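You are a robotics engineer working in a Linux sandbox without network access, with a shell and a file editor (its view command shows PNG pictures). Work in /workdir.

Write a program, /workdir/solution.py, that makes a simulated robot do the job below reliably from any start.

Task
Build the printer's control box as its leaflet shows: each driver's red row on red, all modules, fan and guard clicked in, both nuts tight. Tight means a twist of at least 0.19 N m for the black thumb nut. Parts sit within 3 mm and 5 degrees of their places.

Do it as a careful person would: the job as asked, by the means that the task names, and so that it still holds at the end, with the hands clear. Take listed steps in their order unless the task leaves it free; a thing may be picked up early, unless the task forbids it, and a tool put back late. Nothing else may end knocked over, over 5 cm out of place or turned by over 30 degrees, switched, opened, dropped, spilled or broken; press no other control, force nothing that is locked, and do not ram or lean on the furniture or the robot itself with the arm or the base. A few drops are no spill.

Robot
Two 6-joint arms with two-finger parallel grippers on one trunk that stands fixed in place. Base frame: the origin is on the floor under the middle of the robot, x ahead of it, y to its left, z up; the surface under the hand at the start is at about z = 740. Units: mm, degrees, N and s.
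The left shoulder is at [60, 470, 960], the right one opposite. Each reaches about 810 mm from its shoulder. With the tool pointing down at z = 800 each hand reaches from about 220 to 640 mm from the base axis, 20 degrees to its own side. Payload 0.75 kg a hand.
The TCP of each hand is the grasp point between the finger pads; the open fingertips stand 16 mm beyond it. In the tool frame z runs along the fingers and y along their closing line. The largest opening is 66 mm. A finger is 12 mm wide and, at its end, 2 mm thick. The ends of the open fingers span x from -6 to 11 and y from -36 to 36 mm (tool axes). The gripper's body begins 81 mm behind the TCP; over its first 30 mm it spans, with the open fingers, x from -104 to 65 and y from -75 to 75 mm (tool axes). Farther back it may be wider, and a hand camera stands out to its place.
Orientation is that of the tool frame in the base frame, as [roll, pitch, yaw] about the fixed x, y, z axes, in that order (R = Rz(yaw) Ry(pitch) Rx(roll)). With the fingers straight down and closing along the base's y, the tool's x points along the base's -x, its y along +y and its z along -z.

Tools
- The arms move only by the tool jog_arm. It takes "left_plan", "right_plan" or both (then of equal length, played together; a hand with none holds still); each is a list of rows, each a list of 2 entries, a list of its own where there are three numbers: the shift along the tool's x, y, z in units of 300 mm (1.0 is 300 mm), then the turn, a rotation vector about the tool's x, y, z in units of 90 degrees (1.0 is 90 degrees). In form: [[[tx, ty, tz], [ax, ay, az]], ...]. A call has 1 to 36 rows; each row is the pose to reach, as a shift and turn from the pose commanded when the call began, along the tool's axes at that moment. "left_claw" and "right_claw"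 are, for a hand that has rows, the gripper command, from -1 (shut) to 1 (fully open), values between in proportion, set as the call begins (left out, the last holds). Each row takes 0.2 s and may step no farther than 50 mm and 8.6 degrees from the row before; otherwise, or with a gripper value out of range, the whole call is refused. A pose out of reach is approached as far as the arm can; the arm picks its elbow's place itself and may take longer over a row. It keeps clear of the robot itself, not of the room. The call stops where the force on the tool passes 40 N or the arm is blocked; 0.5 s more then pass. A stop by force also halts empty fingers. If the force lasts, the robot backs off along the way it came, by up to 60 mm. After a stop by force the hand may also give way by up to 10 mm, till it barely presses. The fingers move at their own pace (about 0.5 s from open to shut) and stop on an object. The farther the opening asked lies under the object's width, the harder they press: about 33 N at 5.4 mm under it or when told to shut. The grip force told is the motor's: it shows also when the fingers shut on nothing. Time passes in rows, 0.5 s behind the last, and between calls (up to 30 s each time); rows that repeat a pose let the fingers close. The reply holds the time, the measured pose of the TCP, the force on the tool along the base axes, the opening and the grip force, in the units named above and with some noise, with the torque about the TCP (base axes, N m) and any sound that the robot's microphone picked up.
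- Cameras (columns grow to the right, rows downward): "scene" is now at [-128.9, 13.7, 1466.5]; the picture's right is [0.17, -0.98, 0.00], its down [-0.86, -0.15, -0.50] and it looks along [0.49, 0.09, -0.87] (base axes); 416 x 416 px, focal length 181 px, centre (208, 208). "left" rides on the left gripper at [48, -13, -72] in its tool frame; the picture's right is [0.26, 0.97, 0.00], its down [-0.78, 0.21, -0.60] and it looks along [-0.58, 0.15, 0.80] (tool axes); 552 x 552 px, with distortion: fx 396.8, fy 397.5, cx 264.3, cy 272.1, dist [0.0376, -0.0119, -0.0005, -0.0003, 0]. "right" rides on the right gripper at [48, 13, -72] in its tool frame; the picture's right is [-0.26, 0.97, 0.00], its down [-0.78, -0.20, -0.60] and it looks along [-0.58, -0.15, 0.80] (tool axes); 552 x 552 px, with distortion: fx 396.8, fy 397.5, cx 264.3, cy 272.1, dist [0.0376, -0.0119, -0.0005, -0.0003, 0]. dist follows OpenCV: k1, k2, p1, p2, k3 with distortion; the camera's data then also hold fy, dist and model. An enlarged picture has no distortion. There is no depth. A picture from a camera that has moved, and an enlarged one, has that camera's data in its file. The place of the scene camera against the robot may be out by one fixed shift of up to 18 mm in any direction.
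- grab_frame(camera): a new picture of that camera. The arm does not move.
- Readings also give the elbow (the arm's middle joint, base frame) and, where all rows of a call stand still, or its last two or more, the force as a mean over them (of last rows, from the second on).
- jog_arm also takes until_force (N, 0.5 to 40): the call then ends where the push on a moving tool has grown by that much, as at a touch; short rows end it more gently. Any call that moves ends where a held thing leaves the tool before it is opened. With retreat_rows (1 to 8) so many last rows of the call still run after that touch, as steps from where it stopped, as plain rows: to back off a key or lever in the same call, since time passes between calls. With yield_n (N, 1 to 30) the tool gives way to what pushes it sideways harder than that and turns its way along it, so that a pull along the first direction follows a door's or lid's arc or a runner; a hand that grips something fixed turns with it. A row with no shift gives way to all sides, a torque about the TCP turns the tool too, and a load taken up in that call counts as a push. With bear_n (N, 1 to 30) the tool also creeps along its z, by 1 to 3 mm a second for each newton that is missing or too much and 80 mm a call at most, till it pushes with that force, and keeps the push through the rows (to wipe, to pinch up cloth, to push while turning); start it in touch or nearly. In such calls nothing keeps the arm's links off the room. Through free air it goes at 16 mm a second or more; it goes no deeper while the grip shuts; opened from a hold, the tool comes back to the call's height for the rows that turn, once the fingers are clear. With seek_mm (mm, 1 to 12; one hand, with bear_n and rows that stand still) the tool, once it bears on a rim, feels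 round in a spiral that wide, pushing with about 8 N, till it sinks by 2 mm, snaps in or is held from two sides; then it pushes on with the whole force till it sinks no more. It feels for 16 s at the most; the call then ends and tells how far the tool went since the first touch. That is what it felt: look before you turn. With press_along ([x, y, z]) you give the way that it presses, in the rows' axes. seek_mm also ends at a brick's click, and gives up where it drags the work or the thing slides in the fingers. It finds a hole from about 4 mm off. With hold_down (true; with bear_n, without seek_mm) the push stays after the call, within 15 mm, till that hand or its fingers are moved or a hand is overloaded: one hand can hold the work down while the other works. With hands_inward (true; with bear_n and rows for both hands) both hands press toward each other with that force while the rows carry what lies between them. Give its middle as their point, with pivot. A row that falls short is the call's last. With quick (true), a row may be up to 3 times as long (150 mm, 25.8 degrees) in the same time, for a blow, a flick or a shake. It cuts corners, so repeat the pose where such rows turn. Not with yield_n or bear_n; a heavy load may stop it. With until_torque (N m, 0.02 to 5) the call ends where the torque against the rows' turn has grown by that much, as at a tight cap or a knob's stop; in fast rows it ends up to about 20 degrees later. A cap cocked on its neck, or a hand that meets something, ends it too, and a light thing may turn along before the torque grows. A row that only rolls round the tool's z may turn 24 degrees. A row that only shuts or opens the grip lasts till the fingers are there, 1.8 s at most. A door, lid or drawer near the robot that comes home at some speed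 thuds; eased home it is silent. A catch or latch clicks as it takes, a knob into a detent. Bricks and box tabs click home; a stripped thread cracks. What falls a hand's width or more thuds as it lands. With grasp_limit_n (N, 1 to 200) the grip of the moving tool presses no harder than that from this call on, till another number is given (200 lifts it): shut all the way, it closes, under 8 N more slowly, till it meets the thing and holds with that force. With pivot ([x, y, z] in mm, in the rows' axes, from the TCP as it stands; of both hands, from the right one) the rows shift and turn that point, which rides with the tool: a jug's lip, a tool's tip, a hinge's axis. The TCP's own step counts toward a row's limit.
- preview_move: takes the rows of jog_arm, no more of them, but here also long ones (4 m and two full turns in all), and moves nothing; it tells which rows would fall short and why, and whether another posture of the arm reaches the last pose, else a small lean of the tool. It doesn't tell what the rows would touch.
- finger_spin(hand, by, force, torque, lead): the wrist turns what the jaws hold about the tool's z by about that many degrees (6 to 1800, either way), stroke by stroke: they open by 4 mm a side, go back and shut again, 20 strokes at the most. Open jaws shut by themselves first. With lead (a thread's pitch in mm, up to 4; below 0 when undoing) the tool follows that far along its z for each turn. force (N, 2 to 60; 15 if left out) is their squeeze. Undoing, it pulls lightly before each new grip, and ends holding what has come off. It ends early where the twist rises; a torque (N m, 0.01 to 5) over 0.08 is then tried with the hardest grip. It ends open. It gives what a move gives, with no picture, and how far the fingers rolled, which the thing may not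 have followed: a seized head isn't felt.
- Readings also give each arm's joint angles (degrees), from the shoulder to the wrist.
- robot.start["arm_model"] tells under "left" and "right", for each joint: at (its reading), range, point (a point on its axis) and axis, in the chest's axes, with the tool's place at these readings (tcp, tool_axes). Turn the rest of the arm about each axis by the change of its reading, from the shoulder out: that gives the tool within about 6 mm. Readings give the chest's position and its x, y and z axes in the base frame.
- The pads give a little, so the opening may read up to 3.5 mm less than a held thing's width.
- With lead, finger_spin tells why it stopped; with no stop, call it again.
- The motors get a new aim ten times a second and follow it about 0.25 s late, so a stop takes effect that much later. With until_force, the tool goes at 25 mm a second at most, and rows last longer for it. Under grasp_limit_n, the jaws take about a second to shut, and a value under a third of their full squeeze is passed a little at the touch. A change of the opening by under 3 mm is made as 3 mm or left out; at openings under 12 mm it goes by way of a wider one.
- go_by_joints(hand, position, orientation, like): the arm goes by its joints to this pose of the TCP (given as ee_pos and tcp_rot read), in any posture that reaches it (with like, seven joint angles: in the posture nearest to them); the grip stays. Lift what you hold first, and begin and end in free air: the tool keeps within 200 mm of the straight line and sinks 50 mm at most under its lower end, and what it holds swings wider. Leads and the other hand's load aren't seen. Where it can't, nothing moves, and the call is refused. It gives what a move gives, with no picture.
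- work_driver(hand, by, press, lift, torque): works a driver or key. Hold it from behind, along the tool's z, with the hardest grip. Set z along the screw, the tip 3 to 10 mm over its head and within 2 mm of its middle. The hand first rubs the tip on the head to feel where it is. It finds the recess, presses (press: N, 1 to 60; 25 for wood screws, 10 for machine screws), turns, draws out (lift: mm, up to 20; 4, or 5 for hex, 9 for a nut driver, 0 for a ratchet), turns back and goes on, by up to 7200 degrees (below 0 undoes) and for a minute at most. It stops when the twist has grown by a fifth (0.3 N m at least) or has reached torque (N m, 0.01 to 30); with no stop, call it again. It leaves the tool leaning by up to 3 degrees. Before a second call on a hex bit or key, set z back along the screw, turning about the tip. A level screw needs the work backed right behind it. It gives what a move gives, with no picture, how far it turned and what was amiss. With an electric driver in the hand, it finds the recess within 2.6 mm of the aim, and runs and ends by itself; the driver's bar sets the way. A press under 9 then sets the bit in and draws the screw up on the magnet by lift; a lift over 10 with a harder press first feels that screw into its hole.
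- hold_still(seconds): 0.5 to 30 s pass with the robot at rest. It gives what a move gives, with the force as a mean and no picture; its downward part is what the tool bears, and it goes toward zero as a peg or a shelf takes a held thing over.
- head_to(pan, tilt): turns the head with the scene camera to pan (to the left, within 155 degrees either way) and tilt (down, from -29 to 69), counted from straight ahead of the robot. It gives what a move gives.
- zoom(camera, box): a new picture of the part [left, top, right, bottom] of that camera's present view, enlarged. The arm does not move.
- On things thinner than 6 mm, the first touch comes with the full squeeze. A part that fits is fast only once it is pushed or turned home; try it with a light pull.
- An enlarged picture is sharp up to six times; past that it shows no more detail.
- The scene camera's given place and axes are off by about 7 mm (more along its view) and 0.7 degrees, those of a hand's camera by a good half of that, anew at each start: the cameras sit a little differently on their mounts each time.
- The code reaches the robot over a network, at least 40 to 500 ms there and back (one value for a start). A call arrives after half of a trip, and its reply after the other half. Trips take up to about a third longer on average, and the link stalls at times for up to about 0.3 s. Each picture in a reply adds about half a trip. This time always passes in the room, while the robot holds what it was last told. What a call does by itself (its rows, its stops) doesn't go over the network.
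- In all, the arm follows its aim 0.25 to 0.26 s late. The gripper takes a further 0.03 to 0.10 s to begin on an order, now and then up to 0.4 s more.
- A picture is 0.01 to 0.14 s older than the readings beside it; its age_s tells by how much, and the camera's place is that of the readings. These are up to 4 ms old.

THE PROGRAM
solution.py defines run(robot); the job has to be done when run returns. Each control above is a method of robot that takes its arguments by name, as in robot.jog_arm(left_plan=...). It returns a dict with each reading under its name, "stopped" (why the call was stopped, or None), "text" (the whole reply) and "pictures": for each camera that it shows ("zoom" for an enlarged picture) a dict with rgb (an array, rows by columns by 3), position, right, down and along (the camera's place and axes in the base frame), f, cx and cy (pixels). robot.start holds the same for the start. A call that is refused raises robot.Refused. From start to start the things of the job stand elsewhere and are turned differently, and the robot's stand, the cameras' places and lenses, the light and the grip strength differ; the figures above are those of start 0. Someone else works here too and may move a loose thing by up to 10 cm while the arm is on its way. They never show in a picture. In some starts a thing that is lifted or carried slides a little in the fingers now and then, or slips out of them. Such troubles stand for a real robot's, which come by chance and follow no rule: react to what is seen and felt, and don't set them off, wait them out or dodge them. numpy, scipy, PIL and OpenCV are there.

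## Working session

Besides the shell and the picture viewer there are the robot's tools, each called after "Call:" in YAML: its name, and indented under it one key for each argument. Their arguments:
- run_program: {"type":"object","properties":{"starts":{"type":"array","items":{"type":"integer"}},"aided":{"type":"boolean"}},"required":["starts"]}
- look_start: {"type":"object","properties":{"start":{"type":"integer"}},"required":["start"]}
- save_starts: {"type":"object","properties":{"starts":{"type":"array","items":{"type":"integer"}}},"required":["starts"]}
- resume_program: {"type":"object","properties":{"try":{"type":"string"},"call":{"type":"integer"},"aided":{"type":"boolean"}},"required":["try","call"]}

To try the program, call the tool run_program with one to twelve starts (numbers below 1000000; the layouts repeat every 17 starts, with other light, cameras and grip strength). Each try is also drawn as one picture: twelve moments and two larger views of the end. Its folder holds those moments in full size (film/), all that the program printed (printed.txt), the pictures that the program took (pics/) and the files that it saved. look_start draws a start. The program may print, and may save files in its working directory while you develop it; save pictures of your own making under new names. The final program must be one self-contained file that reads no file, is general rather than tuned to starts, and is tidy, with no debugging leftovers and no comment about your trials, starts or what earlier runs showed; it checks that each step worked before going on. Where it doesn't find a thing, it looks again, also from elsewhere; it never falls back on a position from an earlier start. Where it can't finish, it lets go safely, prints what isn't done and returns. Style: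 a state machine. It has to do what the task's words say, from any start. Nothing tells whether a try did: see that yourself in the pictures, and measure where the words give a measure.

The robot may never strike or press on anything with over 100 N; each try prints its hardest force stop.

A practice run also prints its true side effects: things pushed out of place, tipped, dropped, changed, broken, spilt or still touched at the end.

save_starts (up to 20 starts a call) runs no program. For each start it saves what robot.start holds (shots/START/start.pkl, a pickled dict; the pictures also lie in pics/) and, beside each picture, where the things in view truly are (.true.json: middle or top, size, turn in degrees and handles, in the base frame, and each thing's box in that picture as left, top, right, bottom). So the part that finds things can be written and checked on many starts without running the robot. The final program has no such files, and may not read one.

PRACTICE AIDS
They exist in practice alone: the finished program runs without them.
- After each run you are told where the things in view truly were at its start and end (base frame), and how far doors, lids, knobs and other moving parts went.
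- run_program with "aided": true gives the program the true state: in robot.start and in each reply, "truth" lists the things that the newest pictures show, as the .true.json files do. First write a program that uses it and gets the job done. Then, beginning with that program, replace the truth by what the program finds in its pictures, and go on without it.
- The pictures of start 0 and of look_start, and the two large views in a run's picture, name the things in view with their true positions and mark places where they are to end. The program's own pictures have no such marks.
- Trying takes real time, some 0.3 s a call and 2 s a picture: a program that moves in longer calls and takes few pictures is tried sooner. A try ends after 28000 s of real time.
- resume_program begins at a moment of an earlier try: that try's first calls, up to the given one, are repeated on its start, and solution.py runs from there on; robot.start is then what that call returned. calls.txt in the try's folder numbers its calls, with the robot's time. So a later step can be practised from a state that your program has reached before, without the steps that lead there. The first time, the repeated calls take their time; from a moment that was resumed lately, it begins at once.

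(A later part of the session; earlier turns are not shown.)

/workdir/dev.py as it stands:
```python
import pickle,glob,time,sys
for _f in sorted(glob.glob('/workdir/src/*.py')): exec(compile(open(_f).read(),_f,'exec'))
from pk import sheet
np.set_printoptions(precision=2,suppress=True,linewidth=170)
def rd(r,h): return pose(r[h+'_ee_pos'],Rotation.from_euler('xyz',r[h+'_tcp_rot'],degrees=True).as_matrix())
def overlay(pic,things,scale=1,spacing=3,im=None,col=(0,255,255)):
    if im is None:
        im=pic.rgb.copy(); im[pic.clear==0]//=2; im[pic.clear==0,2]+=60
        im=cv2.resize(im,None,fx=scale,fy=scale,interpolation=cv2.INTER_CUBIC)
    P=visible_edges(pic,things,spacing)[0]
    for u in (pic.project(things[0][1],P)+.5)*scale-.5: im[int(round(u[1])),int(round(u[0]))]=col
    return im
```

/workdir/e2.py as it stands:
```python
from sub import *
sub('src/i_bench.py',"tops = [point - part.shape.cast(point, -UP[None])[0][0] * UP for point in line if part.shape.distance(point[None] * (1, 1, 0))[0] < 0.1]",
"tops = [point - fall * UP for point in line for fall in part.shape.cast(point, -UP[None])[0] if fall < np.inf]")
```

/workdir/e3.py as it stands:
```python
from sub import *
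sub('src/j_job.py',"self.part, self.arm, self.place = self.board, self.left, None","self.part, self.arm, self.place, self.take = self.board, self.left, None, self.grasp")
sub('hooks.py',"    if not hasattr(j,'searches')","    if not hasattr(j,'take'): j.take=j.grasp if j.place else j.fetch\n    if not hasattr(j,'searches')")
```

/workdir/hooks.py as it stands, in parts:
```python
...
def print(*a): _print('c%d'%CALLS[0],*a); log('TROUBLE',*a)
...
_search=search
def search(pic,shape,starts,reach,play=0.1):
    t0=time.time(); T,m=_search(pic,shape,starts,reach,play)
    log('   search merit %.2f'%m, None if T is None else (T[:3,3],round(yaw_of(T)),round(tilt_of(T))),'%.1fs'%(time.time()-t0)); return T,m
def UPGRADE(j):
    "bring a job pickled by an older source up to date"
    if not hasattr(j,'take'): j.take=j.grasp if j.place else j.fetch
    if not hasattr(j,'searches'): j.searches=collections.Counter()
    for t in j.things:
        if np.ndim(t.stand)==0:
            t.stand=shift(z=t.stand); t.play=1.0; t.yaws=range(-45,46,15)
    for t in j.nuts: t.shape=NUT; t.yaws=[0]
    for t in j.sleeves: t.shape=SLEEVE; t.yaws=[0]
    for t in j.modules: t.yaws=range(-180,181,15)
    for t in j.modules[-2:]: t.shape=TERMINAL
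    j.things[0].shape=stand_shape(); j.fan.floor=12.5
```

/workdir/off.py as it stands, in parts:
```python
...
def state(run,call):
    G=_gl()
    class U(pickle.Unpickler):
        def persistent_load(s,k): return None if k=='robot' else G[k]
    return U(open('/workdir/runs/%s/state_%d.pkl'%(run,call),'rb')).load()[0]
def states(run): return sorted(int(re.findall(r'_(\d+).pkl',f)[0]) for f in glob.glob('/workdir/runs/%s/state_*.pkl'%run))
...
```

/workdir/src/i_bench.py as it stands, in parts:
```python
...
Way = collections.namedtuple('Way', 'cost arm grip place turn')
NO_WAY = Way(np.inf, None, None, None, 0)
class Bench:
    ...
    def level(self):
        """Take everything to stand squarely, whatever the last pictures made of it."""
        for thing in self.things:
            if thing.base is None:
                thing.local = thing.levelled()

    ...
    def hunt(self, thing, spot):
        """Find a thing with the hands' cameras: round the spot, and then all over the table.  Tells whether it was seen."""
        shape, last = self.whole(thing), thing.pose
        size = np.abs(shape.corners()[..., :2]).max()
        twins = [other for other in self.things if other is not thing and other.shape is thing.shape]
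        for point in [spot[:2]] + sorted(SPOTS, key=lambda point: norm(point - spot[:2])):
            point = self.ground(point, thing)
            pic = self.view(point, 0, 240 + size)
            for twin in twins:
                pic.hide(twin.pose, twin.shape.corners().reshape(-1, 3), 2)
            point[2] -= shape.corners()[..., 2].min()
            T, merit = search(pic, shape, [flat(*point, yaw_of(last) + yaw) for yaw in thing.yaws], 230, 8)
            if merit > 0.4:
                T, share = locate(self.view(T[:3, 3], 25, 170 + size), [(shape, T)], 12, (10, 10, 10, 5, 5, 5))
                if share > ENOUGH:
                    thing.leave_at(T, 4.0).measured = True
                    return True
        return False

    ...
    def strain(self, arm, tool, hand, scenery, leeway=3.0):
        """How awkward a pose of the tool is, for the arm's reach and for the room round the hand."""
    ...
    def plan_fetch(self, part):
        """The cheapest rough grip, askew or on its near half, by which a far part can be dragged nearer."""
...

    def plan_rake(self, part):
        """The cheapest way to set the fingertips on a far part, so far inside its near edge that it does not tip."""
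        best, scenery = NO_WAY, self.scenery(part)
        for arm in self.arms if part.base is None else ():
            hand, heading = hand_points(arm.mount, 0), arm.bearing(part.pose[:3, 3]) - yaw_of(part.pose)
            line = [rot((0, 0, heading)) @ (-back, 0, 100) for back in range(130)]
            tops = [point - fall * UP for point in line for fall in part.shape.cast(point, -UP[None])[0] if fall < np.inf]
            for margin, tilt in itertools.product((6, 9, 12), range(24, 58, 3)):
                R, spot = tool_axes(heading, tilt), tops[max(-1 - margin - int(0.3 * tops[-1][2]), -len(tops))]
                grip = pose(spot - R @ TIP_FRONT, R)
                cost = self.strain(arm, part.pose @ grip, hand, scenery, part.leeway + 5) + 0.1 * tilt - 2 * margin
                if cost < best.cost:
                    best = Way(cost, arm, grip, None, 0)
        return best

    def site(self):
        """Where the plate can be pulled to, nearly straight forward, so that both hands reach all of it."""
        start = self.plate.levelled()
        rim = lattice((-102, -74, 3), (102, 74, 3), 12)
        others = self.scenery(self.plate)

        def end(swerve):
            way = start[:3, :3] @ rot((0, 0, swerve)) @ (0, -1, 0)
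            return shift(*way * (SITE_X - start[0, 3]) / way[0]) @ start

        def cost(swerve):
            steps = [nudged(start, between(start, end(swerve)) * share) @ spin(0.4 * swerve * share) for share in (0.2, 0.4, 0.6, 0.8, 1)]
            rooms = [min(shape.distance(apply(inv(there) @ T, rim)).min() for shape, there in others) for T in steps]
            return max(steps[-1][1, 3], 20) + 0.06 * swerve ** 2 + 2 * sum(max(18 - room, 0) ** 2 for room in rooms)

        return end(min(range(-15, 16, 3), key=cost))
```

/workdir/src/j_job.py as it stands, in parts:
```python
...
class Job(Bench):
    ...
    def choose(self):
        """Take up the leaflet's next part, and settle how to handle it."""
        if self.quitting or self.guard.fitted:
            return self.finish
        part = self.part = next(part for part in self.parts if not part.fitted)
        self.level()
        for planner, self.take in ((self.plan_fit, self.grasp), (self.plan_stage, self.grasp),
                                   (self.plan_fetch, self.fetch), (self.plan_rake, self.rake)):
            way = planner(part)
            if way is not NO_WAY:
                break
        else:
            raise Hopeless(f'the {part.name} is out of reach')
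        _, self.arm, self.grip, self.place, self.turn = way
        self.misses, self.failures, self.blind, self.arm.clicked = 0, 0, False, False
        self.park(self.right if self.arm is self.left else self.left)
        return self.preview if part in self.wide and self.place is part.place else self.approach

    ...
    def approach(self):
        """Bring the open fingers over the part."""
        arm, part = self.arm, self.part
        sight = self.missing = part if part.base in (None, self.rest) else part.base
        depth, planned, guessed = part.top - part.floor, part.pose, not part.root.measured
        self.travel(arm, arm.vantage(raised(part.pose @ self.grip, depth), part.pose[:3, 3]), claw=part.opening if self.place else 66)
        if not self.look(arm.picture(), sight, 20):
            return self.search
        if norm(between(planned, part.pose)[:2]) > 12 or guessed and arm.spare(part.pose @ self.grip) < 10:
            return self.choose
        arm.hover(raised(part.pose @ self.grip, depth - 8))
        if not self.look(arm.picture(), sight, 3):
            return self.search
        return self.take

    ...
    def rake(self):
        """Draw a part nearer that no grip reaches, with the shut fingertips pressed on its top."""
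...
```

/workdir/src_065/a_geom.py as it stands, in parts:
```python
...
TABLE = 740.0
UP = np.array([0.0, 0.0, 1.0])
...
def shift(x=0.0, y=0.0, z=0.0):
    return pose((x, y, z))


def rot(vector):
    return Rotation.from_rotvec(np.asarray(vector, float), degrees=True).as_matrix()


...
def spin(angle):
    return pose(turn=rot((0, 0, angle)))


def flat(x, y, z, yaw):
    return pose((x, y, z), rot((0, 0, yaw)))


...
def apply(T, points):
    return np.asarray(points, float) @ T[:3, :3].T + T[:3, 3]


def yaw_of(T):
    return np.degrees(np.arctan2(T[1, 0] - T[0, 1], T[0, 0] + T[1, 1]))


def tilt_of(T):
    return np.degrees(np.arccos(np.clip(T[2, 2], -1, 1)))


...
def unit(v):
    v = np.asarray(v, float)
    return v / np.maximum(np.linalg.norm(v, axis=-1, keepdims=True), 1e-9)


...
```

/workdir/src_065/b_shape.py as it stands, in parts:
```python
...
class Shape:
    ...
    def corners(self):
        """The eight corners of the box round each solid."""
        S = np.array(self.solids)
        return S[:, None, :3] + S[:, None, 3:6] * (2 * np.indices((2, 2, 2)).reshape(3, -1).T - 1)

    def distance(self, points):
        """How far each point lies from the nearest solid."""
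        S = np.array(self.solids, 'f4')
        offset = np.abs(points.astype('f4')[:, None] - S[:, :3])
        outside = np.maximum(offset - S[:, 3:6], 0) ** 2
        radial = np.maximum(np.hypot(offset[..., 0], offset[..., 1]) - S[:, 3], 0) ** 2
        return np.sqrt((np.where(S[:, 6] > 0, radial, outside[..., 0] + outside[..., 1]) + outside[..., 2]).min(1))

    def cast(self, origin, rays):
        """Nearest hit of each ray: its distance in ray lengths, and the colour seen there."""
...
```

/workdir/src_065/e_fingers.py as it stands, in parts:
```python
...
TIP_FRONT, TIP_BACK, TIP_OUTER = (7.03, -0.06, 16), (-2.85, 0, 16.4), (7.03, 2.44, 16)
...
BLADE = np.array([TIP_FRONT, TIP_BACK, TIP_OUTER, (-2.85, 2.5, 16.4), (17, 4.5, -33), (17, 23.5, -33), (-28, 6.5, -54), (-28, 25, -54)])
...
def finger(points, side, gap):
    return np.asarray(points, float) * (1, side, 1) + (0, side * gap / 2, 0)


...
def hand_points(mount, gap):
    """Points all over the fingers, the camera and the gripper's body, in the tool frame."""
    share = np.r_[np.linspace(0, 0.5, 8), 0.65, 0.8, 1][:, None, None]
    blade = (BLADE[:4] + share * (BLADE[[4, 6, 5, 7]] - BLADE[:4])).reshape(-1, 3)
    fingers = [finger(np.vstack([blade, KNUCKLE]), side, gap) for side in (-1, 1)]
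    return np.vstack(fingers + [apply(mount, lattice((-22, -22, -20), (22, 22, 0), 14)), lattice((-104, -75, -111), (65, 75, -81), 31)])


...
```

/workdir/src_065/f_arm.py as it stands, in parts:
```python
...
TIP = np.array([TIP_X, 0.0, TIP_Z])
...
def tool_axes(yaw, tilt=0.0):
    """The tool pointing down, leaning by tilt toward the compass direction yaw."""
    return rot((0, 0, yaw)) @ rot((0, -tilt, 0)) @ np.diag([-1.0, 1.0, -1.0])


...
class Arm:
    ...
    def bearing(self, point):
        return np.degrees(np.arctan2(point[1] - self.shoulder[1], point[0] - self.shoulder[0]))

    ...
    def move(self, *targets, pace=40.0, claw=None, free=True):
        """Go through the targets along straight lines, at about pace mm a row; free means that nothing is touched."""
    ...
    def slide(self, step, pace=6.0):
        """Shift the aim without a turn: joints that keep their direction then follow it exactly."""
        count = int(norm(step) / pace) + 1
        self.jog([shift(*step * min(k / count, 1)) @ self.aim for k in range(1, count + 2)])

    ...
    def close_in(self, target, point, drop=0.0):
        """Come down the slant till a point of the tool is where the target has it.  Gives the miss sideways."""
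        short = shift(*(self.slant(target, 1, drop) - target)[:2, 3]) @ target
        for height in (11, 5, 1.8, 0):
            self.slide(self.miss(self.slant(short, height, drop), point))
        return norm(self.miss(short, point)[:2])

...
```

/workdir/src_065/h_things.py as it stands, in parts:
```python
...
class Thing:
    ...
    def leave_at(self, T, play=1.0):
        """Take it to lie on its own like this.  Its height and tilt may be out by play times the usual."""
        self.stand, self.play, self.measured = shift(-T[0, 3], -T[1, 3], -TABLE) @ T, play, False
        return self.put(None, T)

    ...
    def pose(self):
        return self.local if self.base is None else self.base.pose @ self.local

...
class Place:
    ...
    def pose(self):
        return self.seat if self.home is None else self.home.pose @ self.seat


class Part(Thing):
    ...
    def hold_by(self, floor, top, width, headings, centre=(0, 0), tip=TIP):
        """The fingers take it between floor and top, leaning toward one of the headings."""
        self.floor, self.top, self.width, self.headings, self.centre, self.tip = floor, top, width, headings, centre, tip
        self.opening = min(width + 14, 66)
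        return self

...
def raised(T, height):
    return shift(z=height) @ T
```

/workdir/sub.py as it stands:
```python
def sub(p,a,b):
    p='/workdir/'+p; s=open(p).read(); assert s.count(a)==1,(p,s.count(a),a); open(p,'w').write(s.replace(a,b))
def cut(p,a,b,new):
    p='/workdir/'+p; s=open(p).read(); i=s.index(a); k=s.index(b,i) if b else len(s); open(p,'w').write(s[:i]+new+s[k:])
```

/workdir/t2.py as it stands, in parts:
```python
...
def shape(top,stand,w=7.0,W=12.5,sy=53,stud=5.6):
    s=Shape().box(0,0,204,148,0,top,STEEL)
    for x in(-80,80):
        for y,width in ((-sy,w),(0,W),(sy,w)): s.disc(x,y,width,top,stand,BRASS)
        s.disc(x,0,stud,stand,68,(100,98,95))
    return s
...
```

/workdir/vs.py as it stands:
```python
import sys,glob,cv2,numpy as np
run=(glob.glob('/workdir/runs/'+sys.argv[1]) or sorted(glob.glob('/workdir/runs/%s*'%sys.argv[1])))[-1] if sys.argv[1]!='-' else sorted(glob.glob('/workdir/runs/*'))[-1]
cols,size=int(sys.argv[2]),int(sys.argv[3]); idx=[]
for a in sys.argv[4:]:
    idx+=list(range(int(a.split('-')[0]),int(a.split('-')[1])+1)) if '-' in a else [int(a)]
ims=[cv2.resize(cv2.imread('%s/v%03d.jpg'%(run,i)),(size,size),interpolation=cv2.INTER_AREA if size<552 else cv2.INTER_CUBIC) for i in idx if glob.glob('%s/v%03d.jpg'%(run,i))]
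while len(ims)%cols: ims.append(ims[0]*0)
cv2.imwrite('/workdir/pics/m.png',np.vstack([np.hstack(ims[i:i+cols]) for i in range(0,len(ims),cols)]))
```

View /workdir/pics/m.png

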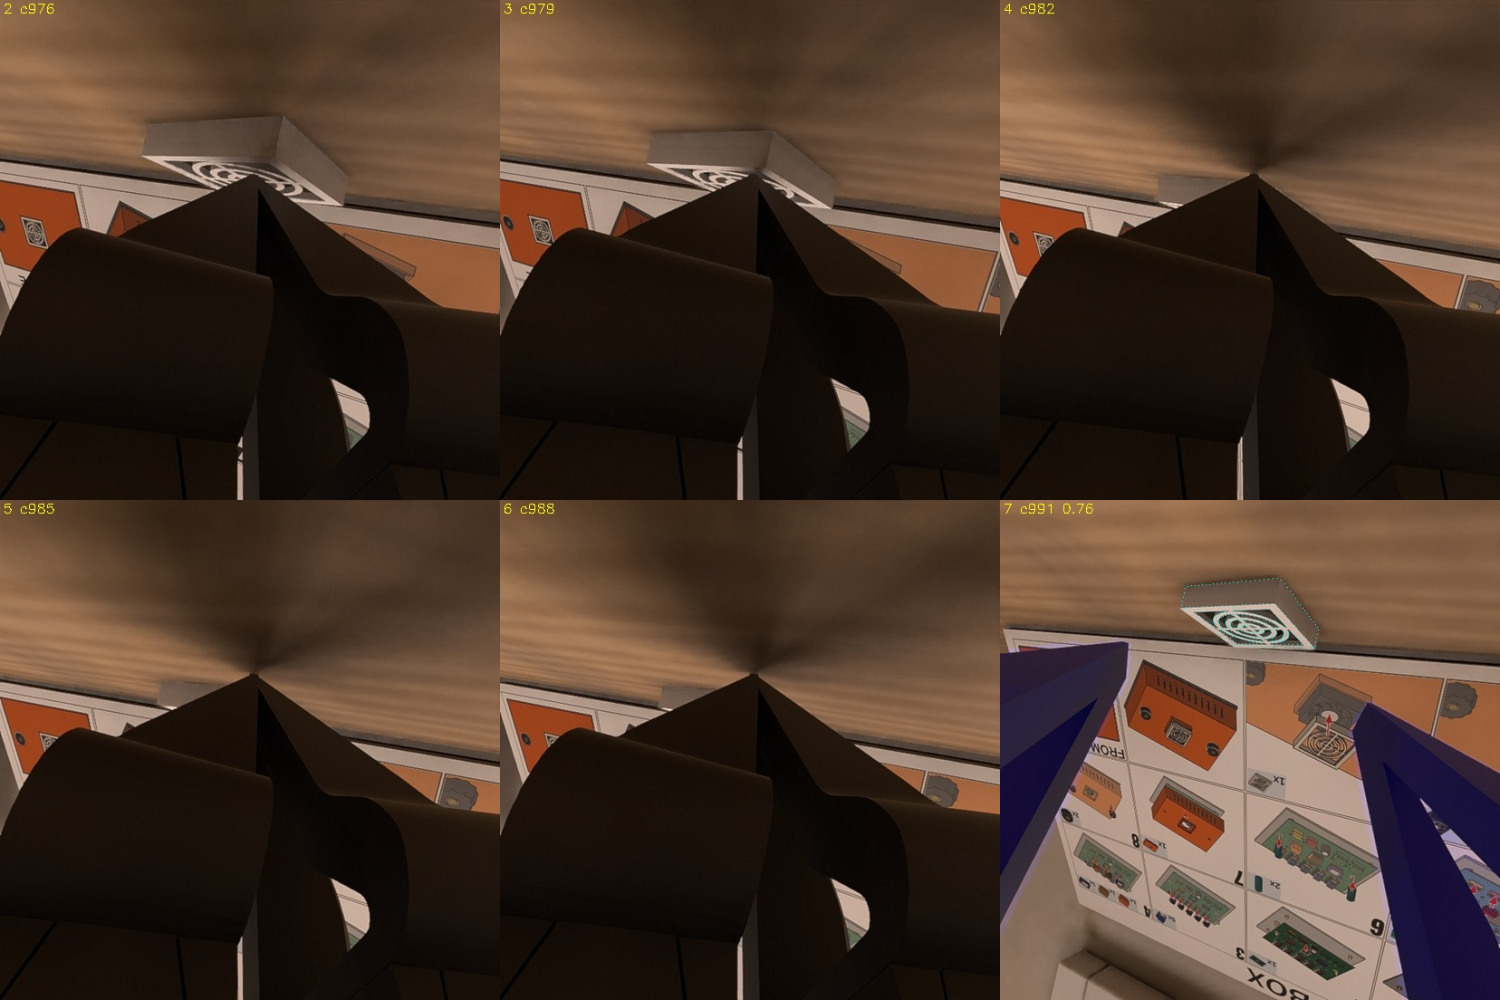

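```bash
cd /workdir; ./B 065_start128 963 "
def rake(self):
    arm, part = self.arm, self.part
    def tell(): log('   tip',apply(inv(part.pose)@arm.tool,TIP),arm.q)
    def again():
        arm.claw(66); arm.move(raised(arm.tool, 45), pace=12)
        arm.move(arm.vantage(part.pose@self.grip,part.pose[:3,3])); self.look(arm.picture(),part,30); log('  AT',part.pose[:3,3],yaw_of(part.pose))
    out=unit((arm.shoulder - part.pose[:3, 3]) * (1, 1, 0))
    # pad rake
    touch = part.pose @ self.grip
    spot=apply(touch,TIP_FRONT)
    R=tool_axes(arm.bearing(spot),48)@rot((0,0,60))
    ups=[s for s in (-1,1)]; s=max(ups,key=lambda s:(R@(0,s,0))[2])
    touch=pose(spot-R@(7,s*5,16),R)
    log('low',apply(touch,hand_points(arm.mount,10))[:,2].min(),arm.spare(touch))
    arm.claw(10); arm.hover(touch); arm.close_in(touch,TIP); tell()
    arm.slide(-5*UP); tell(); keep(arm.picture().rgb.copy())
    for k in range(4): arm.slide(7*out); tell()
    keep(arm.picture().rgb.copy())
    arm.move(raised(arm.tool, 20), pace=12)
    again()
    # corner pinch
    touch = raised(part.pose @ self.grip,-7)
    arm.claw(50); arm.hover(touch); arm.close_in(touch,TIP); tell()
    keep(arm.picture().rgb.copy())
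    arm.rest(); arm.send([[[0,0,0],[0,0,0]]]*10,arm.aim,left_claw=-1,grasp_limit_n=8); tell(); log(arm.gap)
    keep(arm.picture().rgb.copy())
    arm.move(shift(*30*out)@arm.tool,pace=5); log(arm.gap)
    keep(arm.picture().rgb.copy())
    again()
Job.rake=rake
"
```

```text
(no output)
```

Call:
resume_program:
  try: "065_start128"
  call: 963

```text
start 128: the program ran to its end; ended at 1913 s after 38 calls; force stops 0; side effects: none; picture: runs/069_start128/film.png
truly, at the start (base frame, mm): steel base plate middle [466.0, 96.0, 775.0], turned -89.0 degrees; main board middle [467.0, 319.0, 766.0], turned -104.0 degrees; vented hood middle [642.0, 315.0, 772.0], turned -90.0 degrees; spacer sleeve middle [582.0, 0.0, 766.0], turned 87.0 degrees; motor driver middle [432.0, -108.0, 761.0], turned -59.0 degrees; motor driver middle [453.0, -142.0, 761.0], turned -59.0 degrees; motor driver middle [473.0, -177.0, 761.0], turned -59.0 degrees; motor driver middle [494.0, -211.0, 761.0], turned -59.0 degrees; motor driver middle [455.0, -235.0, 761.0], turned -59.0 degrees; radio module middle [393.0, -132.0, 757.0], turned -59.0 degrees; heat sink middle [413.0, -166.0, 758.0], turned -59.0 degrees; heater relay middle [434.0, -201.0, 759.0], turned -59.0 degrees; red blade fuse middle [395.0, -224.0, 760.0], turned -59.0 degrees; yellow blade fuse middle [416.0, -259.0, 760.0], turned -59.0 degrees; cooling fan middle [683.0, 126.0, 750.0], turned -98.0 degrees; fan guard middle [597.0, 82.0, 745.0], turned -94.0 degrees
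truly, at the end (base frame, mm): steel base plate middle [293.0, 56.0, 775.0], turned -91.0 degrees; vented hood middle [292.0, 57.0, 780.0], turned -91.0 degrees; cooling fan middle [292.0, 57.0, 813.0], turned -91.0 degrees; fan guard middle [688.0, 66.0, 745.0], turned -83.0 degrees; black thumb nut middle [294.0, 136.0, 810.0], turned 115.0 degrees; black thumb nut middle [291.0, -24.0, 810.0], turned 63.0 degrees; peg strip middle [580.0, -25.0, 750.0], turned -93.0 degrees; control box leaflet middle [827.0, 50.0, 873.0], turned -90.0 degrees; board rest middle [467.0, 319.0, 747.0], turned -104.0 degrees; poppy pane middle [433.0, -430.0, 792.0], turned -90.0 degrees; module holder middle [419.0, -187.0, 748.0], turned -58.0 degrees; poppy pane middle [469.0, -430.0, 792.0], turned -90.0 degrees; poppy pane middle [505.0, -430.0, 792.0], turned -90.0 degrees; lantern base middle [485.0, -590.0, 760.0], turned -90.0 degrees; panel rack middle [485.0, -430.0, 750.0], turned -90.0 degrees; poppy pane middle [537.0, -430.0, 792.0], turned -90.0 degrees
done 35s
```

```bash
cd /workdir; ./L | grep -v "slide" | tail -42; python vs.py 069_start128 4 400 2 3 4 5 6 7 8
```

```text
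== state choose at call 963
-- choose fan guard @0s
== state approach at call 963
-- approach fan guard l tilt 51 fetch 
 c964 l move err [1.31 -0.17 4.17 0.05 -0.06 -0.06] F[3 -2 5] gap 65.7/0
 v0 c965 look doubt 20 share 0.80 moved [-0.39 -0.07 -1.73 0.05 0.07 0.01] 0.4s
 c966 l move err [-0.56 -1.33 -1.07 0.05 0.07 -0.02] F[-17 11 6] gap 65.7/0
 v1 c967 look doubt 3 share 0.74 moved [0.87 -0.63 -1.58 0.05 0.17 -0.06] 0.3s
-- rake fan guard 
low 739.963717443916 -0.15246254047963248
 c968 l claw 10 F[-17 10 5] gap 9.2/0
 c969 l move err [-0.92 -2.22 -2.73 0.15 0.04 -0.33] F[-17 11 5] gap 9.2/0
 c973 l close_in miss [-0.12 -0.73 -1.93] askew [0.05 -0.31 -0.33] F[-13 11 8] gap 9.2/0
 tip [-12.66 -21.89 10.13] [33.22 66.65 48.99 -2.34 17.81 -57.62]
 tip [-10.44 -20.77 10.04] [33.27 67.17 48.15 -2.25 17.71 -57.67]
 tip [-11.98 -22.74 9.37] [33.28 66.34 50.54 -2.41 15.33 -57.84]
 tip [-17.48 -28.83 9.36] [33.31 64.31 54.83 -2.86 13.1 -57.48]
 tip [-21.65 -33.97 9.16] [33.37 62.84 58.01 -3.51 11.39 -56.79]
 tip [-25.79 -38.71 9.2] [33.41 61.48 61.05 -4.5 9.56 -55.83]
 c981 l move err [-0.47 1.3 -1.93 0.1 0.35 0.09] F[12 -10 -9] gap 9.2/0
 c982 l claw 66 F[0 -1 0] gap 65.7/0
 c983 l move err [-0.08 0.15 -0.25 -0.12 0.19 -0.01] F[12 -8 -9] gap 65.7/0
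 c984 l move err [-0.05 1.29 1.56 -0.01 -0.22 0.17] F[18 -11 -7] gap 65.7/0
 v4 c985 look doubt 30 share 0.82 moved [-16.77 9.17 -1.99 0.04 0.05 -0.47] 0.4s
 AT [682.36 78.87 738.01] -78.64453552891449
 c986 l claw 50 F[8 -6 -7] gap 49.8/0
 c987 l move err [1.9 -2.04 0.89 -0.1 -0.23 -0.34] F[-15 8 8] gap 49.8/0
 c991 l close_in miss [0.18 0.03 -0.34] askew [-0.21 -0.42 -0.43] F[-12 6 7] gap 49.8/0
 tip [-13.84 -14.47 6.78] [32.15 63.07 59.14 7.46 8.1 -8.23]
 c993 l rest F[4 -2 -2] gap 49.8/0
 tip [-13.97 -14.12 7.66] [32.22 62.96 59.32 4.83 7.79 -5.72]
0.0
 c996 l move err [0.48 -3.22 2.62 0.21 -0.2 0.16] F[3 -2 -8] gap 0.0/0
0.0
 c998 l claw 66 F[2 -2 -8] gap 66.0/0
 c999 l move err [0.81 3 -1.05 -1.22 -0.89 0.04] F[12 -3 -11] gap 66.0/0
 c1000 l move err [3.28 2.76 1.14 0.2 -0.22 0.4] F[1 -2 -8] gap 66.0/0
 v8 c1001 look doubt 30 share 0.80 moved [15.35 -11.33 -2.15 0.04 0.12 -4.52] 0.4s
 AT [697.7 67.54 737.85] -83.1690761551531
```

View /workdir/pics/m.png

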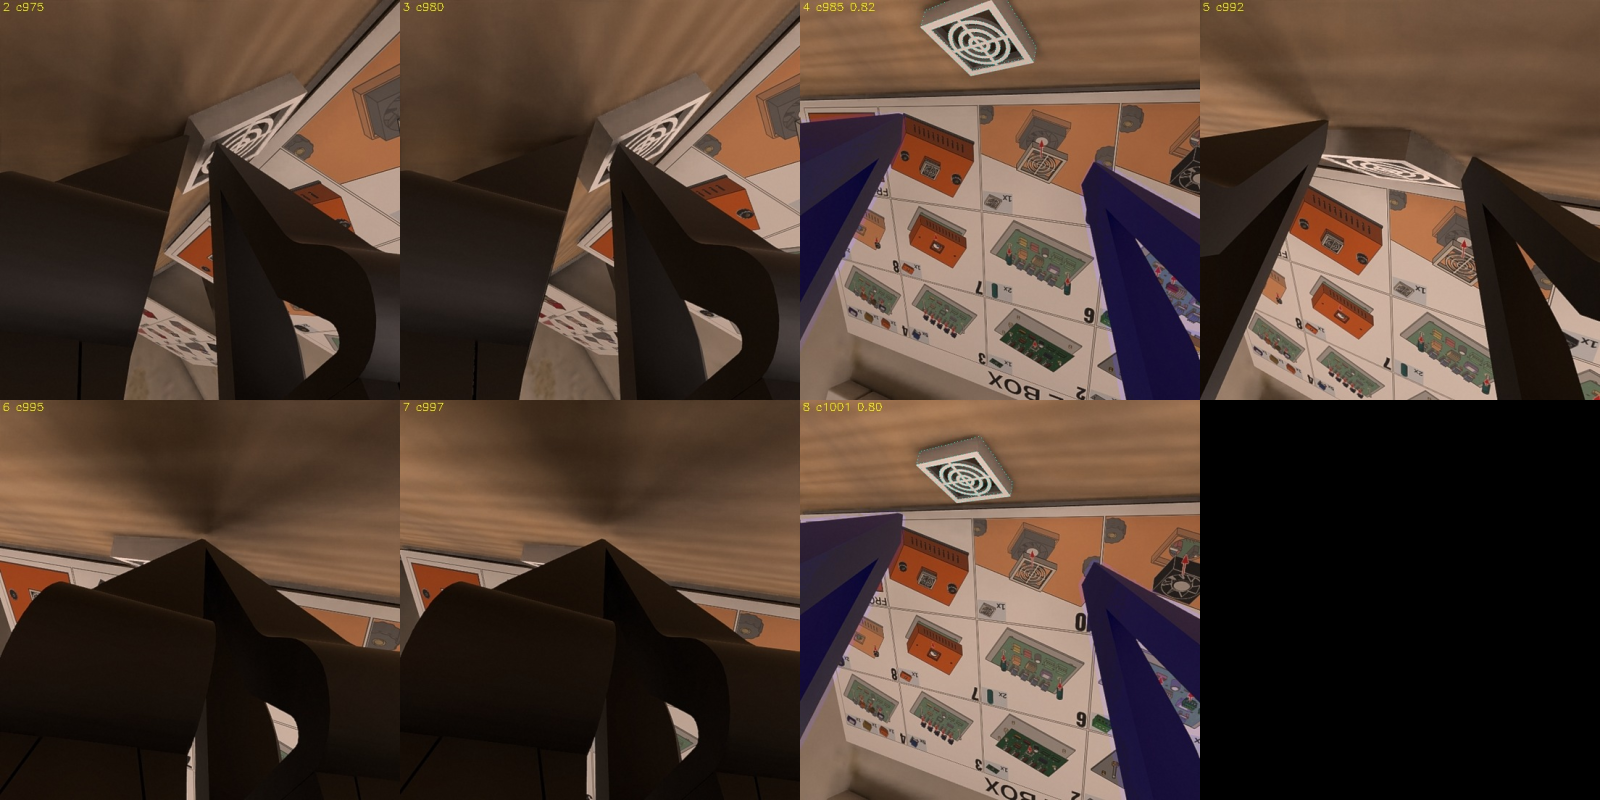

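```bash
cd /workdir; cat > e4.py <<'E'
from sub import *
cut('src/i_bench.py',"    def plan_rake","    def site",
'''    def plan_rake(self, part):
        """The cheapest way to lay one finger's pad on the near rim of a far part, with the other finger down beside it."""
        best, scenery = NO_WAY, self.scenery(part)
        for arm in self.arms if part.base is None else ():
            hand, heading = hand_points(arm.mount, part.straddle), arm.bearing(part.pose[:3, 3]) - yaw_of(part.pose)
            line = [rot((0, 0, heading)) @ (-back, 0, 100) for back in range(130, 0, -1)]
            tops = [point - fall * UP for point in line for fall in part.shape.cast(point, -UP[None])[0] if fall < np.inf]
            for (inset, spot), tilt, side in itertools.product(enumerate(tops[:24]), range(39, 55, 3), (-1, 1)):
                R = tool_axes(heading, tilt) @ rot((0, 0, 60 * side))
                grip = pose(spot - R @ finger(TIP_FRONT, side, part.straddle), R)
                if inset > 2 and part.shape.distance(apply(grip, finger(BLADE[:4], -side, part.straddle))).min() > 0.5:
                    cost = self.strain(arm, raised(part.pose @ grip, 7), hand, scenery, part.leeway) - 5 * inset
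                    if cost < best.cost:
                        best = Way(cost, arm, grip, None, 0)
        return best

''')
sub('src/h_things.py',"self.opening = min(width + 14, 66)","self.opening, self.straddle = min(width + 14, 66), min(top + 1, 40)")
cut('src/j_job.py',"        for planner, self.take in","            way = planner(part)",
'''        for planner, self.take, self.opening in ((self.plan_fit, self.grasp, part.opening), (self.plan_stage, self.grasp, part.opening),
                                                 (self.plan_fetch, self.fetch, 66), (self.plan_rake, self.rake, part.straddle)):
''')
sub('src/j_job.py',"claw=part.opening if self.place else 66","claw=self.opening")
cut('src/j_job.py',"    def rake","    def search",
'''    def rake(self):
        """Draw a part nearer that no grip reaches, with one finger's pad pressed on its top."""
        arm, part = self.arm, self.part
        arm.close_in(part.pose @ self.grip, TIP)
        arm.slide(-5 * UP)
        arm.slide(32 * unit((arm.shoulder - part.pose[:3, 3]) * (1, 1, 0)))
        arm.move(raised(arm.tool, 45), pace=12)
        return self.search

''')
sub('hooks.py',"    if not hasattr(j,'take'): j.take=j.grasp if j.place else j.fetch\n","    if not hasattr(j,'take'): j.take=j.grasp if j.place else j.fetch\n    if not hasattr(j,'opening'): j.opening=j.part.opening if j.place else 66\n    for t in j.parts: t.straddle=min(t.top+1,40)\n")
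E
python e4.py; cat > q2.py <<'E'
from off import *
j=state('065_start128',963); j.level()
for t in j.parts: t.straddle=min(t.top+1,40)
g=j.guard.pose
for p in (j.guard,j.fan,j.nuts[0],j.hood):
  for yaw in (0,20,45):
    j.guard.leave_at(flat(600,-300,740,0))
    for d in range(30,-40,-5):
        p.leave_at(shift(.85*d,-.53*d,0)@g@spin(yaw)); p.measured=True
        w=j.plan_rake(p)
        if w.arm: break
    for e in range(30,-80,-5):
        p.leave_at(shift(.85*e,-.53*e,0)@g@spin(yaw)); p.measured=True
        if p is j.hood or j.plan_fetch(p).arm: break
    print(p.name,yaw,'rake to',d,'fetch to',e,w.arm and (round(w.cost),round(180-tilt_of(w.grip)),apply(w.grip,TIP)))
  p.leave_at(flat(600,-400,740,0))
E
time python q2.py
```

```text
fan guard 0 rake to 10 fetch to -10 (12, 48, array([-14.03, -24.51,   8.06]))
fan guard 20 rake to 5 fetch to -10 (17, 48, array([-23.14,  -3.65,   8.06]))
fan guard 45 rake to -35 fetch to -10 None
fan 0 rake to 15 fetch to -5 (13, 51, array([-24.97, -12.25,  14.89]))
fan 20 rake to 10 fetch to -5 (12, 51, array([-14.81, -17.82,  14.91]))
fan 45 rake to 10 fetch to -5 (22, 51, array([-21.31,   9.09,  14.91]))
left nut 0 rake to -5 fetch to -15 (13, 48, array([-13.15,  -2.14,  11.04]))
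left nut 20 rake to -5 fetch to -15 (13, 48, array([-13.09,   2.49,  11.04]))
left nut 45 rake to -5 fetch to -15 (13, 48, array([-10.81,   7.79,  11.04]))
hood 0 rake to 30 fetch to 30 (-113, 39, array([-50.43, -72.91,  46.38]))
hood 20 rake to 30 fetch to 30 (-112, 39, array([-95.63, -30.96,  46.38]))
hood 45 rake to 30 fetch to 30 (-108, 39, array([-89.76,  12.54,  46.4 ]))
real	0m17.095s
user	0m17.146s
sys	0m0.100s
```

```bash
cd /workdir; ./B 065_start128 963
```

```text
(no output)
```

Call:
resume_program:
  try: "065_start128"
  call: 963

```text
start 128: the program ran to its end; ended at 2193 s after 206 calls; force stops 0; side effects: none; picture: runs/070_start128/film.png
truly, at the start (base frame, mm): steel base plate middle [466.0, 96.0, 775.0], turned -89.0 degrees; main board middle [467.0, 319.0, 766.0], turned -104.0 degrees; vented hood middle [642.0, 315.0, 772.0], turned -90.0 degrees; spacer sleeve middle [582.0, 0.0, 766.0], turned 87.0 degrees; motor driver middle [432.0, -108.0, 761.0], turned -59.0 degrees; motor driver middle [453.0, -142.0, 761.0], turned -59.0 degrees; motor driver middle [473.0, -177.0, 761.0], turned -59.0 degrees; motor driver middle [494.0, -211.0, 761.0], turned -59.0 degrees; motor driver middle [455.0, -235.0, 761.0], turned -59.0 degrees; radio module middle [393.0, -132.0, 757.0], turned -59.0 degrees; heat sink middle [413.0, -166.0, 758.0], turned -59.0 degrees; heater relay middle [434.0, -201.0, 759.0], turned -59.0 degrees; red blade fuse middle [395.0, -224.0, 760.0], turned -59.0 degrees; yellow blade fuse middle [416.0, -259.0, 760.0], turned -59.0 degrees; cooling fan middle [683.0, 126.0, 750.0], turned -98.0 degrees; fan guard middle [597.0, 82.0, 745.0], turned -94.0 degrees
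truly, at the end (base frame, mm): steel base plate middle [293.0, 56.0, 775.0], turned -91.0 degrees; vented hood middle [292.0, 57.0, 780.0], turned -91.0 degrees; cooling fan middle [292.0, 57.0, 813.0], turned -91.0 degrees; fan guard middle [567.0, 150.0, 745.0], turned -72.0 degrees; black thumb nut middle [294.0, 136.0, 810.0], turned 115.0 degrees; black thumb nut middle [291.0, -24.0, 810.0], turned 63.0 degrees; poppy pane middle [433.0, -430.0, 792.0], turned -90.0 degrees; poppy pane middle [469.0, -430.0, 792.0], turned -90.0 degrees; poppy pane middle [505.0, -430.0, 792.0], turned -90.0 degrees; lantern base middle [485.0, -590.0, 760.0], turned -90.0 degrees; panel rack middle [485.0, -430.0, 750.0], turned -90.0 degrees; folded yellow t-shirt middle [382.0, 785.0, 771.0], turned -89.0 degrees; poppy pane middle [537.0, -430.0, 792.0], turned -90.0 degrees
c1164 Giving up: the fan guard is out of reach.
c1169 Not done: fan guard.
done 223s
```

```bash
cd /workdir; ./L | grep -v "slide\|== state" | cut -c1-150 | head -70
```

```text
-- choose fan guard @0s
-- approach fan guard l tilt 48 fetch 
 c964 l move err [1.54 0.98 1.67 -0.12 -0.12 0.2] F[4 -2 5] gap 10.6/0
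 v0 c965 look doubt 20 share 0.79 moved [-0.67 -0 -1.24 0.26 -0.07 0.13] 0.5s
 c966 l move err [0.04 -0.4 -0.8 0.14 0.34 -0.49] F[-17 12 6] gap 10.6/0
 v1 c967 look doubt 3 share 0.76 moved [0.49 -0.84 -1.31 0.35 -0.17 0.09] 0.4s
-- rake fan guard 
 c971 l close_in miss [-0.35 -0.05 -1.48] askew [-0.18 -0.53 -0.56] F[-8 6 6] gap 10.9/0
 c974 l move err [0.42 0.62 -2.04 0.13 0.06 0.38] F[17 -13 -9] gap 10.6/0
-- search fan guard 
 c975 l move err [-0.45 2.12 -2.33 -0.47 -0.09 -0.26] F[2 -0 -7] gap 10.6/0
 <976 grab_frame> taken
 search merit 0.84 (array([704.71, 69.89, 740]), -78, 0) 1.0s
-- choose fan guard @20s
-- approach fan guard l tilt 48 fetch 
 c985 l move err [1.46 -1.34 2.78 0.04 -0.07 0.26] F[4 -2 5] gap 65.7/0
 v2 c986 look doubt 20 share 0.80 moved [-5.33 -1.27 -1.5 -0 0.1 -0.64] 0.4s
-- choose fan guard @25s
-- approach fan guard l tilt 48 fetch 
 c987 l move err [-0.76 0.9 2.19 -0.05 -0.33 -0.04] F[3 -3 5] gap 10.6/0
 v3 c988 look doubt 20 share 0.80 moved [-0.28 -0.08 -1.38 0.3 -0.07 0.22] 0.4s
 c989 l move err [0.32 -2.02 -1.15 0.03 0.08 -0.41] F[-16 11 7] gap 10.6/0
 v4 c990 look doubt 3 share 0.76 moved [0.87 -0.72 -1.46 0.35 -0.13 0.07] 0.3s
-- rake fan guard 
 c994 l close_in miss [-0.45 -0.22 -1.27] askew [-0.33 -0.35 -0.5] F[-14 11 8] gap 10.9/0
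 c997 l move err [0.28 0.85 -3.05 0.39 0.29 0.19] F[16 -12 -9] gap 10.6/0
-- search fan guard 
 c998 l move err [-0.92 0.08 -2.33 -0.68 -0.1 -0.25] F[2 -0 -7] gap 10.6/0
 c999 l move err [2.31 1.65 4.46 0.05 -0.19 0.25] F[-16 12 -0] gap 65.7/0
 v5 c1000 search doubt 5 share 0.83 moved [2.93 -1.48 -2.9 -0.08 0.29 0.16] 0.1s
 v6 c1000 search doubt 5 share 0.30 moved [-10.21 0.62 2.85 -3.27 3.52 -10.84] 0.1s
 v7 c1000 search doubt 5 share 0.22 moved [4.36 -3.04 -2.34 -1.16 -2.34 -0.95] 0.1s
 v8 c1000 search doubt 5 share 0.22 moved [4.92 -3.41 -2.51 -1.31 -2.66 -0.91] 0.1s
 v9 c1000 search doubt 5 share 0.25 moved [2.12 -2.15 -2.4 -0.51 5.29 -4.8] 0.1s
 search merit 0.86 (array([702.25, 63.53, 738.76]), -78, 0) 0.9s
 c1001 l move err [0.52 -2.14 3.47 -0.1 -0.19 -0.07] F[1 -1 4] gap 65.7/0
 v10 c1002 hunt doubt 12 share 0.79 moved [-1.01 0.01 0.66 -0.13 0.59 0.06] 0.3s
-- choose fan guard @47s
-- approach fan guard l tilt 48 fetch 
 c1003 l move err [0.09 -0.63 -0.89 -0.19 -0 0.08] F[3 -3 4] gap 10.2/0
 v11 c1004 look doubt 20 share 0.78 moved [0.12 0.31 -0.59 0.03 -0.24 -0] 0.3s
 c1005 l move err [-0.36 -0.85 0.57 0.12 -0.13 0.01] F[-18 12 6] gap 10.2/0
 v12 c1006 look doubt 3 share 0.77 moved [0.8 -0.3 -0.86 0.03 -0.51 -0.13] 0.3s
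-- rake fan guard 
 c1010 l close_in miss [-0.9 -0.29 -1.68] askew [-0.26 -0.34 0.28] F[-20 14 8] gap 10.2/0
 c1013 l move err [-1.63 -1.49 -2.86 0.16 0.25 -0.49] F[15 -10 -8] gap 10.2/0
-- search fan guard 
 c1014 l move err [-0.31 -0.35 -2.23 -0.59 -0.1 0.05] F[3 -1 -7] gap 10.2/0
 <1015 grab_frame> taken
 search merit 0.80 (array([700.34, 67.83, 739.42]), -75, 1) 1.0s
-- choose fan guard @66s
-- approach fan guard l tilt 48 fetch 
 c1024 l move err [-2.52 -1.24 3.16 0.29 -0.28 -0.21] F[4 -3 4] gap 10.2/0
 v13 c1025 look doubt 20 share 0.78 moved [-6.31 -1.1 -0.45 0.03 -0.26 -0.16] 0.4s
-- choose fan guard @71s
-- approach fan guard l tilt 48 fetch 
 c1026 l move err [-0.06 -0.77 -4.24 -0.08 0.28 -0.14] F[3 -2 4] gap 10.2/0
 v14 c1027 look doubt 20 share 0.78 moved [0.07 0.01 -0.51 0.03 -0.37 -0.08] 0.4s
 c1028 l move err [2.07 0.5 4.23 -0.35 -0.51 0.22] F[-18 9 5] gap 10.2/0
 v15 c1029 look doubt 3 share 0.77 moved [0.66 -0.43 -0.98 0.11 -0.61 -0.01] 0.4s
-- rake fan guard 
 c1033 l close_in miss [-0.42 -1.23 -2.02] askew [-0.44 -0.47 0.14] F[-11 7 7] gap 10.2/0
 c1036 l move err [-0.26 -0.33 -1.92 0.04 0.21 0.01] F[18 -9 -8] gap 10.2/0
-- search fan guard 
 c1037 l move err [-2.21 0.88 0.71 -0.19 -0.4 0.14] F[3 -0 -6] gap 10.2/0
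 <1038 grab_frame> taken
 search merit 0.80 (array([691.63, 76.46, 739.42]), -73, 1) 1.0s
-- choose fan guard @89s
-- approach fan guard l tilt 45 fetch 
 c1047 l move err [-3.93 -8.26 3.66 0.18 -0.32 -0.7] F[1 -0 4] gap 10.2/0
```

```bash
cd /workdir; ./L | grep "^-- \(approach\|rake\|fetch\|grasp\|give\)\|search merit\|rest" | cut -c1-150 | tail -42; cat > q3.py <<'E'
from off import *
r='070_start128'; j=state(r,states(r)[-1]); j.level()
p=j.guard; print(p.pose,p.stand,p.leeway,p.base)
for f in (j.plan_fit,j.plan_stage,j.plan_fetch,j.plan_rake):
    w=f(p); print(f.__name__,w.cost)
E
python q3.py
```

```text
-- approach fan guard l tilt 48 fetch 
-- rake fan guard 
 search merit 0.84 (array([704.71, 69.89, 740]), -78, 0) 1.0s
-- approach fan guard l tilt 48 fetch 
-- approach fan guard l tilt 48 fetch 
-- rake fan guard 
 search merit 0.86 (array([702.25, 63.53, 738.76]), -78, 0) 0.9s
-- approach fan guard l tilt 48 fetch 
-- rake fan guard 
 search merit 0.80 (array([700.34, 67.83, 739.42]), -75, 1) 1.0s
-- approach fan guard l tilt 48 fetch 
-- approach fan guard l tilt 48 fetch 
-- rake fan guard 
 search merit 0.80 (array([691.63, 76.46, 739.42]), -73, 1) 1.0s
-- approach fan guard l tilt 45 fetch 
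-- approach fan guard l tilt 42 fetch 
-- rake fan guard 
 search merit 0.86 (array([666.46, 88.05, 739.07]), -73, 0) 1.3s
-- approach fan guard l tilt 39 fetch 
-- rake fan guard 
 search merit 0.81 (array([650.11, 103.54, 739.22]), -72, 1) 1.1s
-- approach fan guard l tilt 39 fetch 
-- rake fan guard 
 search merit 0.82 (array([631.37, 115.58, 739.22]), -72, 1) 0.9s
-- approach fan guard l tilt 39 fetch 
-- rake fan guard 
 search merit 0.86 (array([610.11, 126.33, 739.48]), -73, 0) 1.6s
-- approach fan guard l tilt 39 fetch 
-- rake fan guard 
 search merit 0.83 (array([595.23, 140.2 , 739.09]), -72, 1) 1.0s
-- approach fan guard l tilt 39 fetch 
-- rake fan guard 
 search merit 0.83 (array([576.68, 154.67, 739.09]), -71, 1) 0.8s
-- give_up fan guard 
 c1166 l rest F[5 3 5] gap 11.2/0
 c1168 r rest F[3 -1 6] gap 39.3/0
[[  0.32   0.95   0.01 576.68]
 [ -0.95   0.32   0.   154.67]
 [ -0.    -0.01   1.   739.09]
 [  0.     0.     0.     1.  ]] [[ 0.3   0.95  0.01  0.  ]
 [-0.95  0.3   0.    0.  ]
 [-0.   -0.01  1.   -0.91]
 [ 0.    0.    0.    1.  ]] 25.0 None
plan_fit inf
plan_stage inf
plan_fetch inf
plan_rake inf
```

```bash
cd /workdir; cat > e5.py <<'E'
from sub import *
sub('src/i_bench.py',"                    thing.leave_at(T, 4.0).measured = True\n",
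"                    sunk = max(TABLE - apply(T, shape.corners())[..., 2].min(), 0)\n                    thing.leave_at(raised(T, sunk), 4.0).measured = True\n")
E
python e5.py; ./B 065_start128 963 "
_r=Job.rake
def rake(self):
    arm, part = self.arm, self.part
    def tell(): log('   TIP',apply(inv(part.pose)@arm.tool,[finger(TIP_FRONT,s,arm.gap) for s in (-1,1)]).ravel())
    arm.close_in(part.pose @ self.grip, TIP); tell()
    arm.slide(-5 * UP); tell(); keep(arm.picture().rgb.copy())
    arm.slide(32 * unit((arm.shoulder - part.pose[:3, 3]) * (1, 1, 0))); tell(); keep(arm.picture().rgb.copy())
    arm.move(raised(arm.tool, 45), pace=12)
    return self.search
Job.rake=rake
"
```

```text
(no output)
```

Call:
resume_program:
  try: "065_start128"
  call: 963

```text
start 128: the program ran to its end; ended at 1935 s after 44 calls; force stops 0; side effects: none; picture: runs/071_start128/film.png
truly, at the start (base frame, mm): steel base plate middle [466.0, 96.0, 775.0], turned -89.0 degrees; main board middle [467.0, 319.0, 766.0], turned -104.0 degrees; vented hood middle [642.0, 315.0, 772.0], turned -90.0 degrees; spacer sleeve middle [582.0, 0.0, 766.0], turned 87.0 degrees; motor driver middle [432.0, -108.0, 761.0], turned -59.0 degrees; motor driver middle [453.0, -142.0, 761.0], turned -59.0 degrees; motor driver middle [473.0, -177.0, 761.0], turned -59.0 degrees; motor driver middle [494.0, -211.0, 761.0], turned -59.0 degrees; motor driver middle [455.0, -235.0, 761.0], turned -59.0 degrees; radio module middle [393.0, -132.0, 757.0], turned -59.0 degrees; heat sink middle [413.0, -166.0, 758.0], turned -59.0 degrees; heater relay middle [434.0, -201.0, 759.0], turned -59.0 degrees; red blade fuse middle [395.0, -224.0, 760.0], turned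 -59.0 degrees; yellow blade fuse middle [416.0, -259.0, 760.0], turned -59.0 degrees; cooling fan middle [683.0, 126.0, 750.0], turned -98.0 degrees; fan guard middle [597.0, 82.0, 745.0], turned -94.0 degrees
truly, at the end (base frame, mm): steel base plate middle [293.0, 56.0, 775.0], turned -91.0 degrees; vented hood middle [292.0, 57.0, 780.0], turned -91.0 degrees; cooling fan middle [292.0, 57.0, 813.0], turned -91.0 degrees; fan guard middle [704.0, 58.0, 745.0], turned -78.0 degrees; black thumb nut middle [294.0, 136.0, 810.0], turned 115.0 degrees; black thumb nut middle [291.0, -24.0, 810.0], turned 63.0 degrees; poppy pane middle [433.0, -430.0, 792.0], turned -90.0 degrees; poppy pane middle [469.0, -430.0, 792.0], turned -90.0 degrees; poppy pane middle [505.0, -430.0, 792.0], turned -90.0 degrees; lantern base middle [485.0, -590.0, 760.0], turned -90.0 degrees; panel rack middle [485.0, -430.0, 750.0], turned -90.0 degrees; folded yellow t-shirt middle [382.0, 785.0, 771.0], turned -89.0 degrees; poppy pane middle [537.0, -430.0, 792.0], turned -90.0 degrees
c1003 Giving up: the fan guard is out of reach.
c1007 Not done: fan guard.
done 53s
```

```bash
cd /workdir; ./L | grep "^-- \(approach\|rake\|fetch\|grasp\|give\|release\)\|search merit\|TIP\|heard" | cut -c1-150 | tail -42
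```

```text
-- approach fan guard l tilt 48 fetch 
-- rake fan guard 
 TIP [-13.97 -22.73 4.05 -13.55 -14.63 11.16]
 TIP [-13.44 -22.4 3.59 -13.03 -14.1 10.92]
 TIP [-28.57 -43.05 3.92 -28.29 -36.54 9.81]
 search merit 0.84 (array([691.66, 77.11, 740]), -77, 0) 0.7s
-- approach fan guard l tilt 48 fetch 
-- approach fan guard l tilt 48 fetch 
-- fetch fan guard 
 search merit 0.85 (array([713.11, 60.08, 738.24]), -78, 0) 1.3s
-- give_up fan guard 
```

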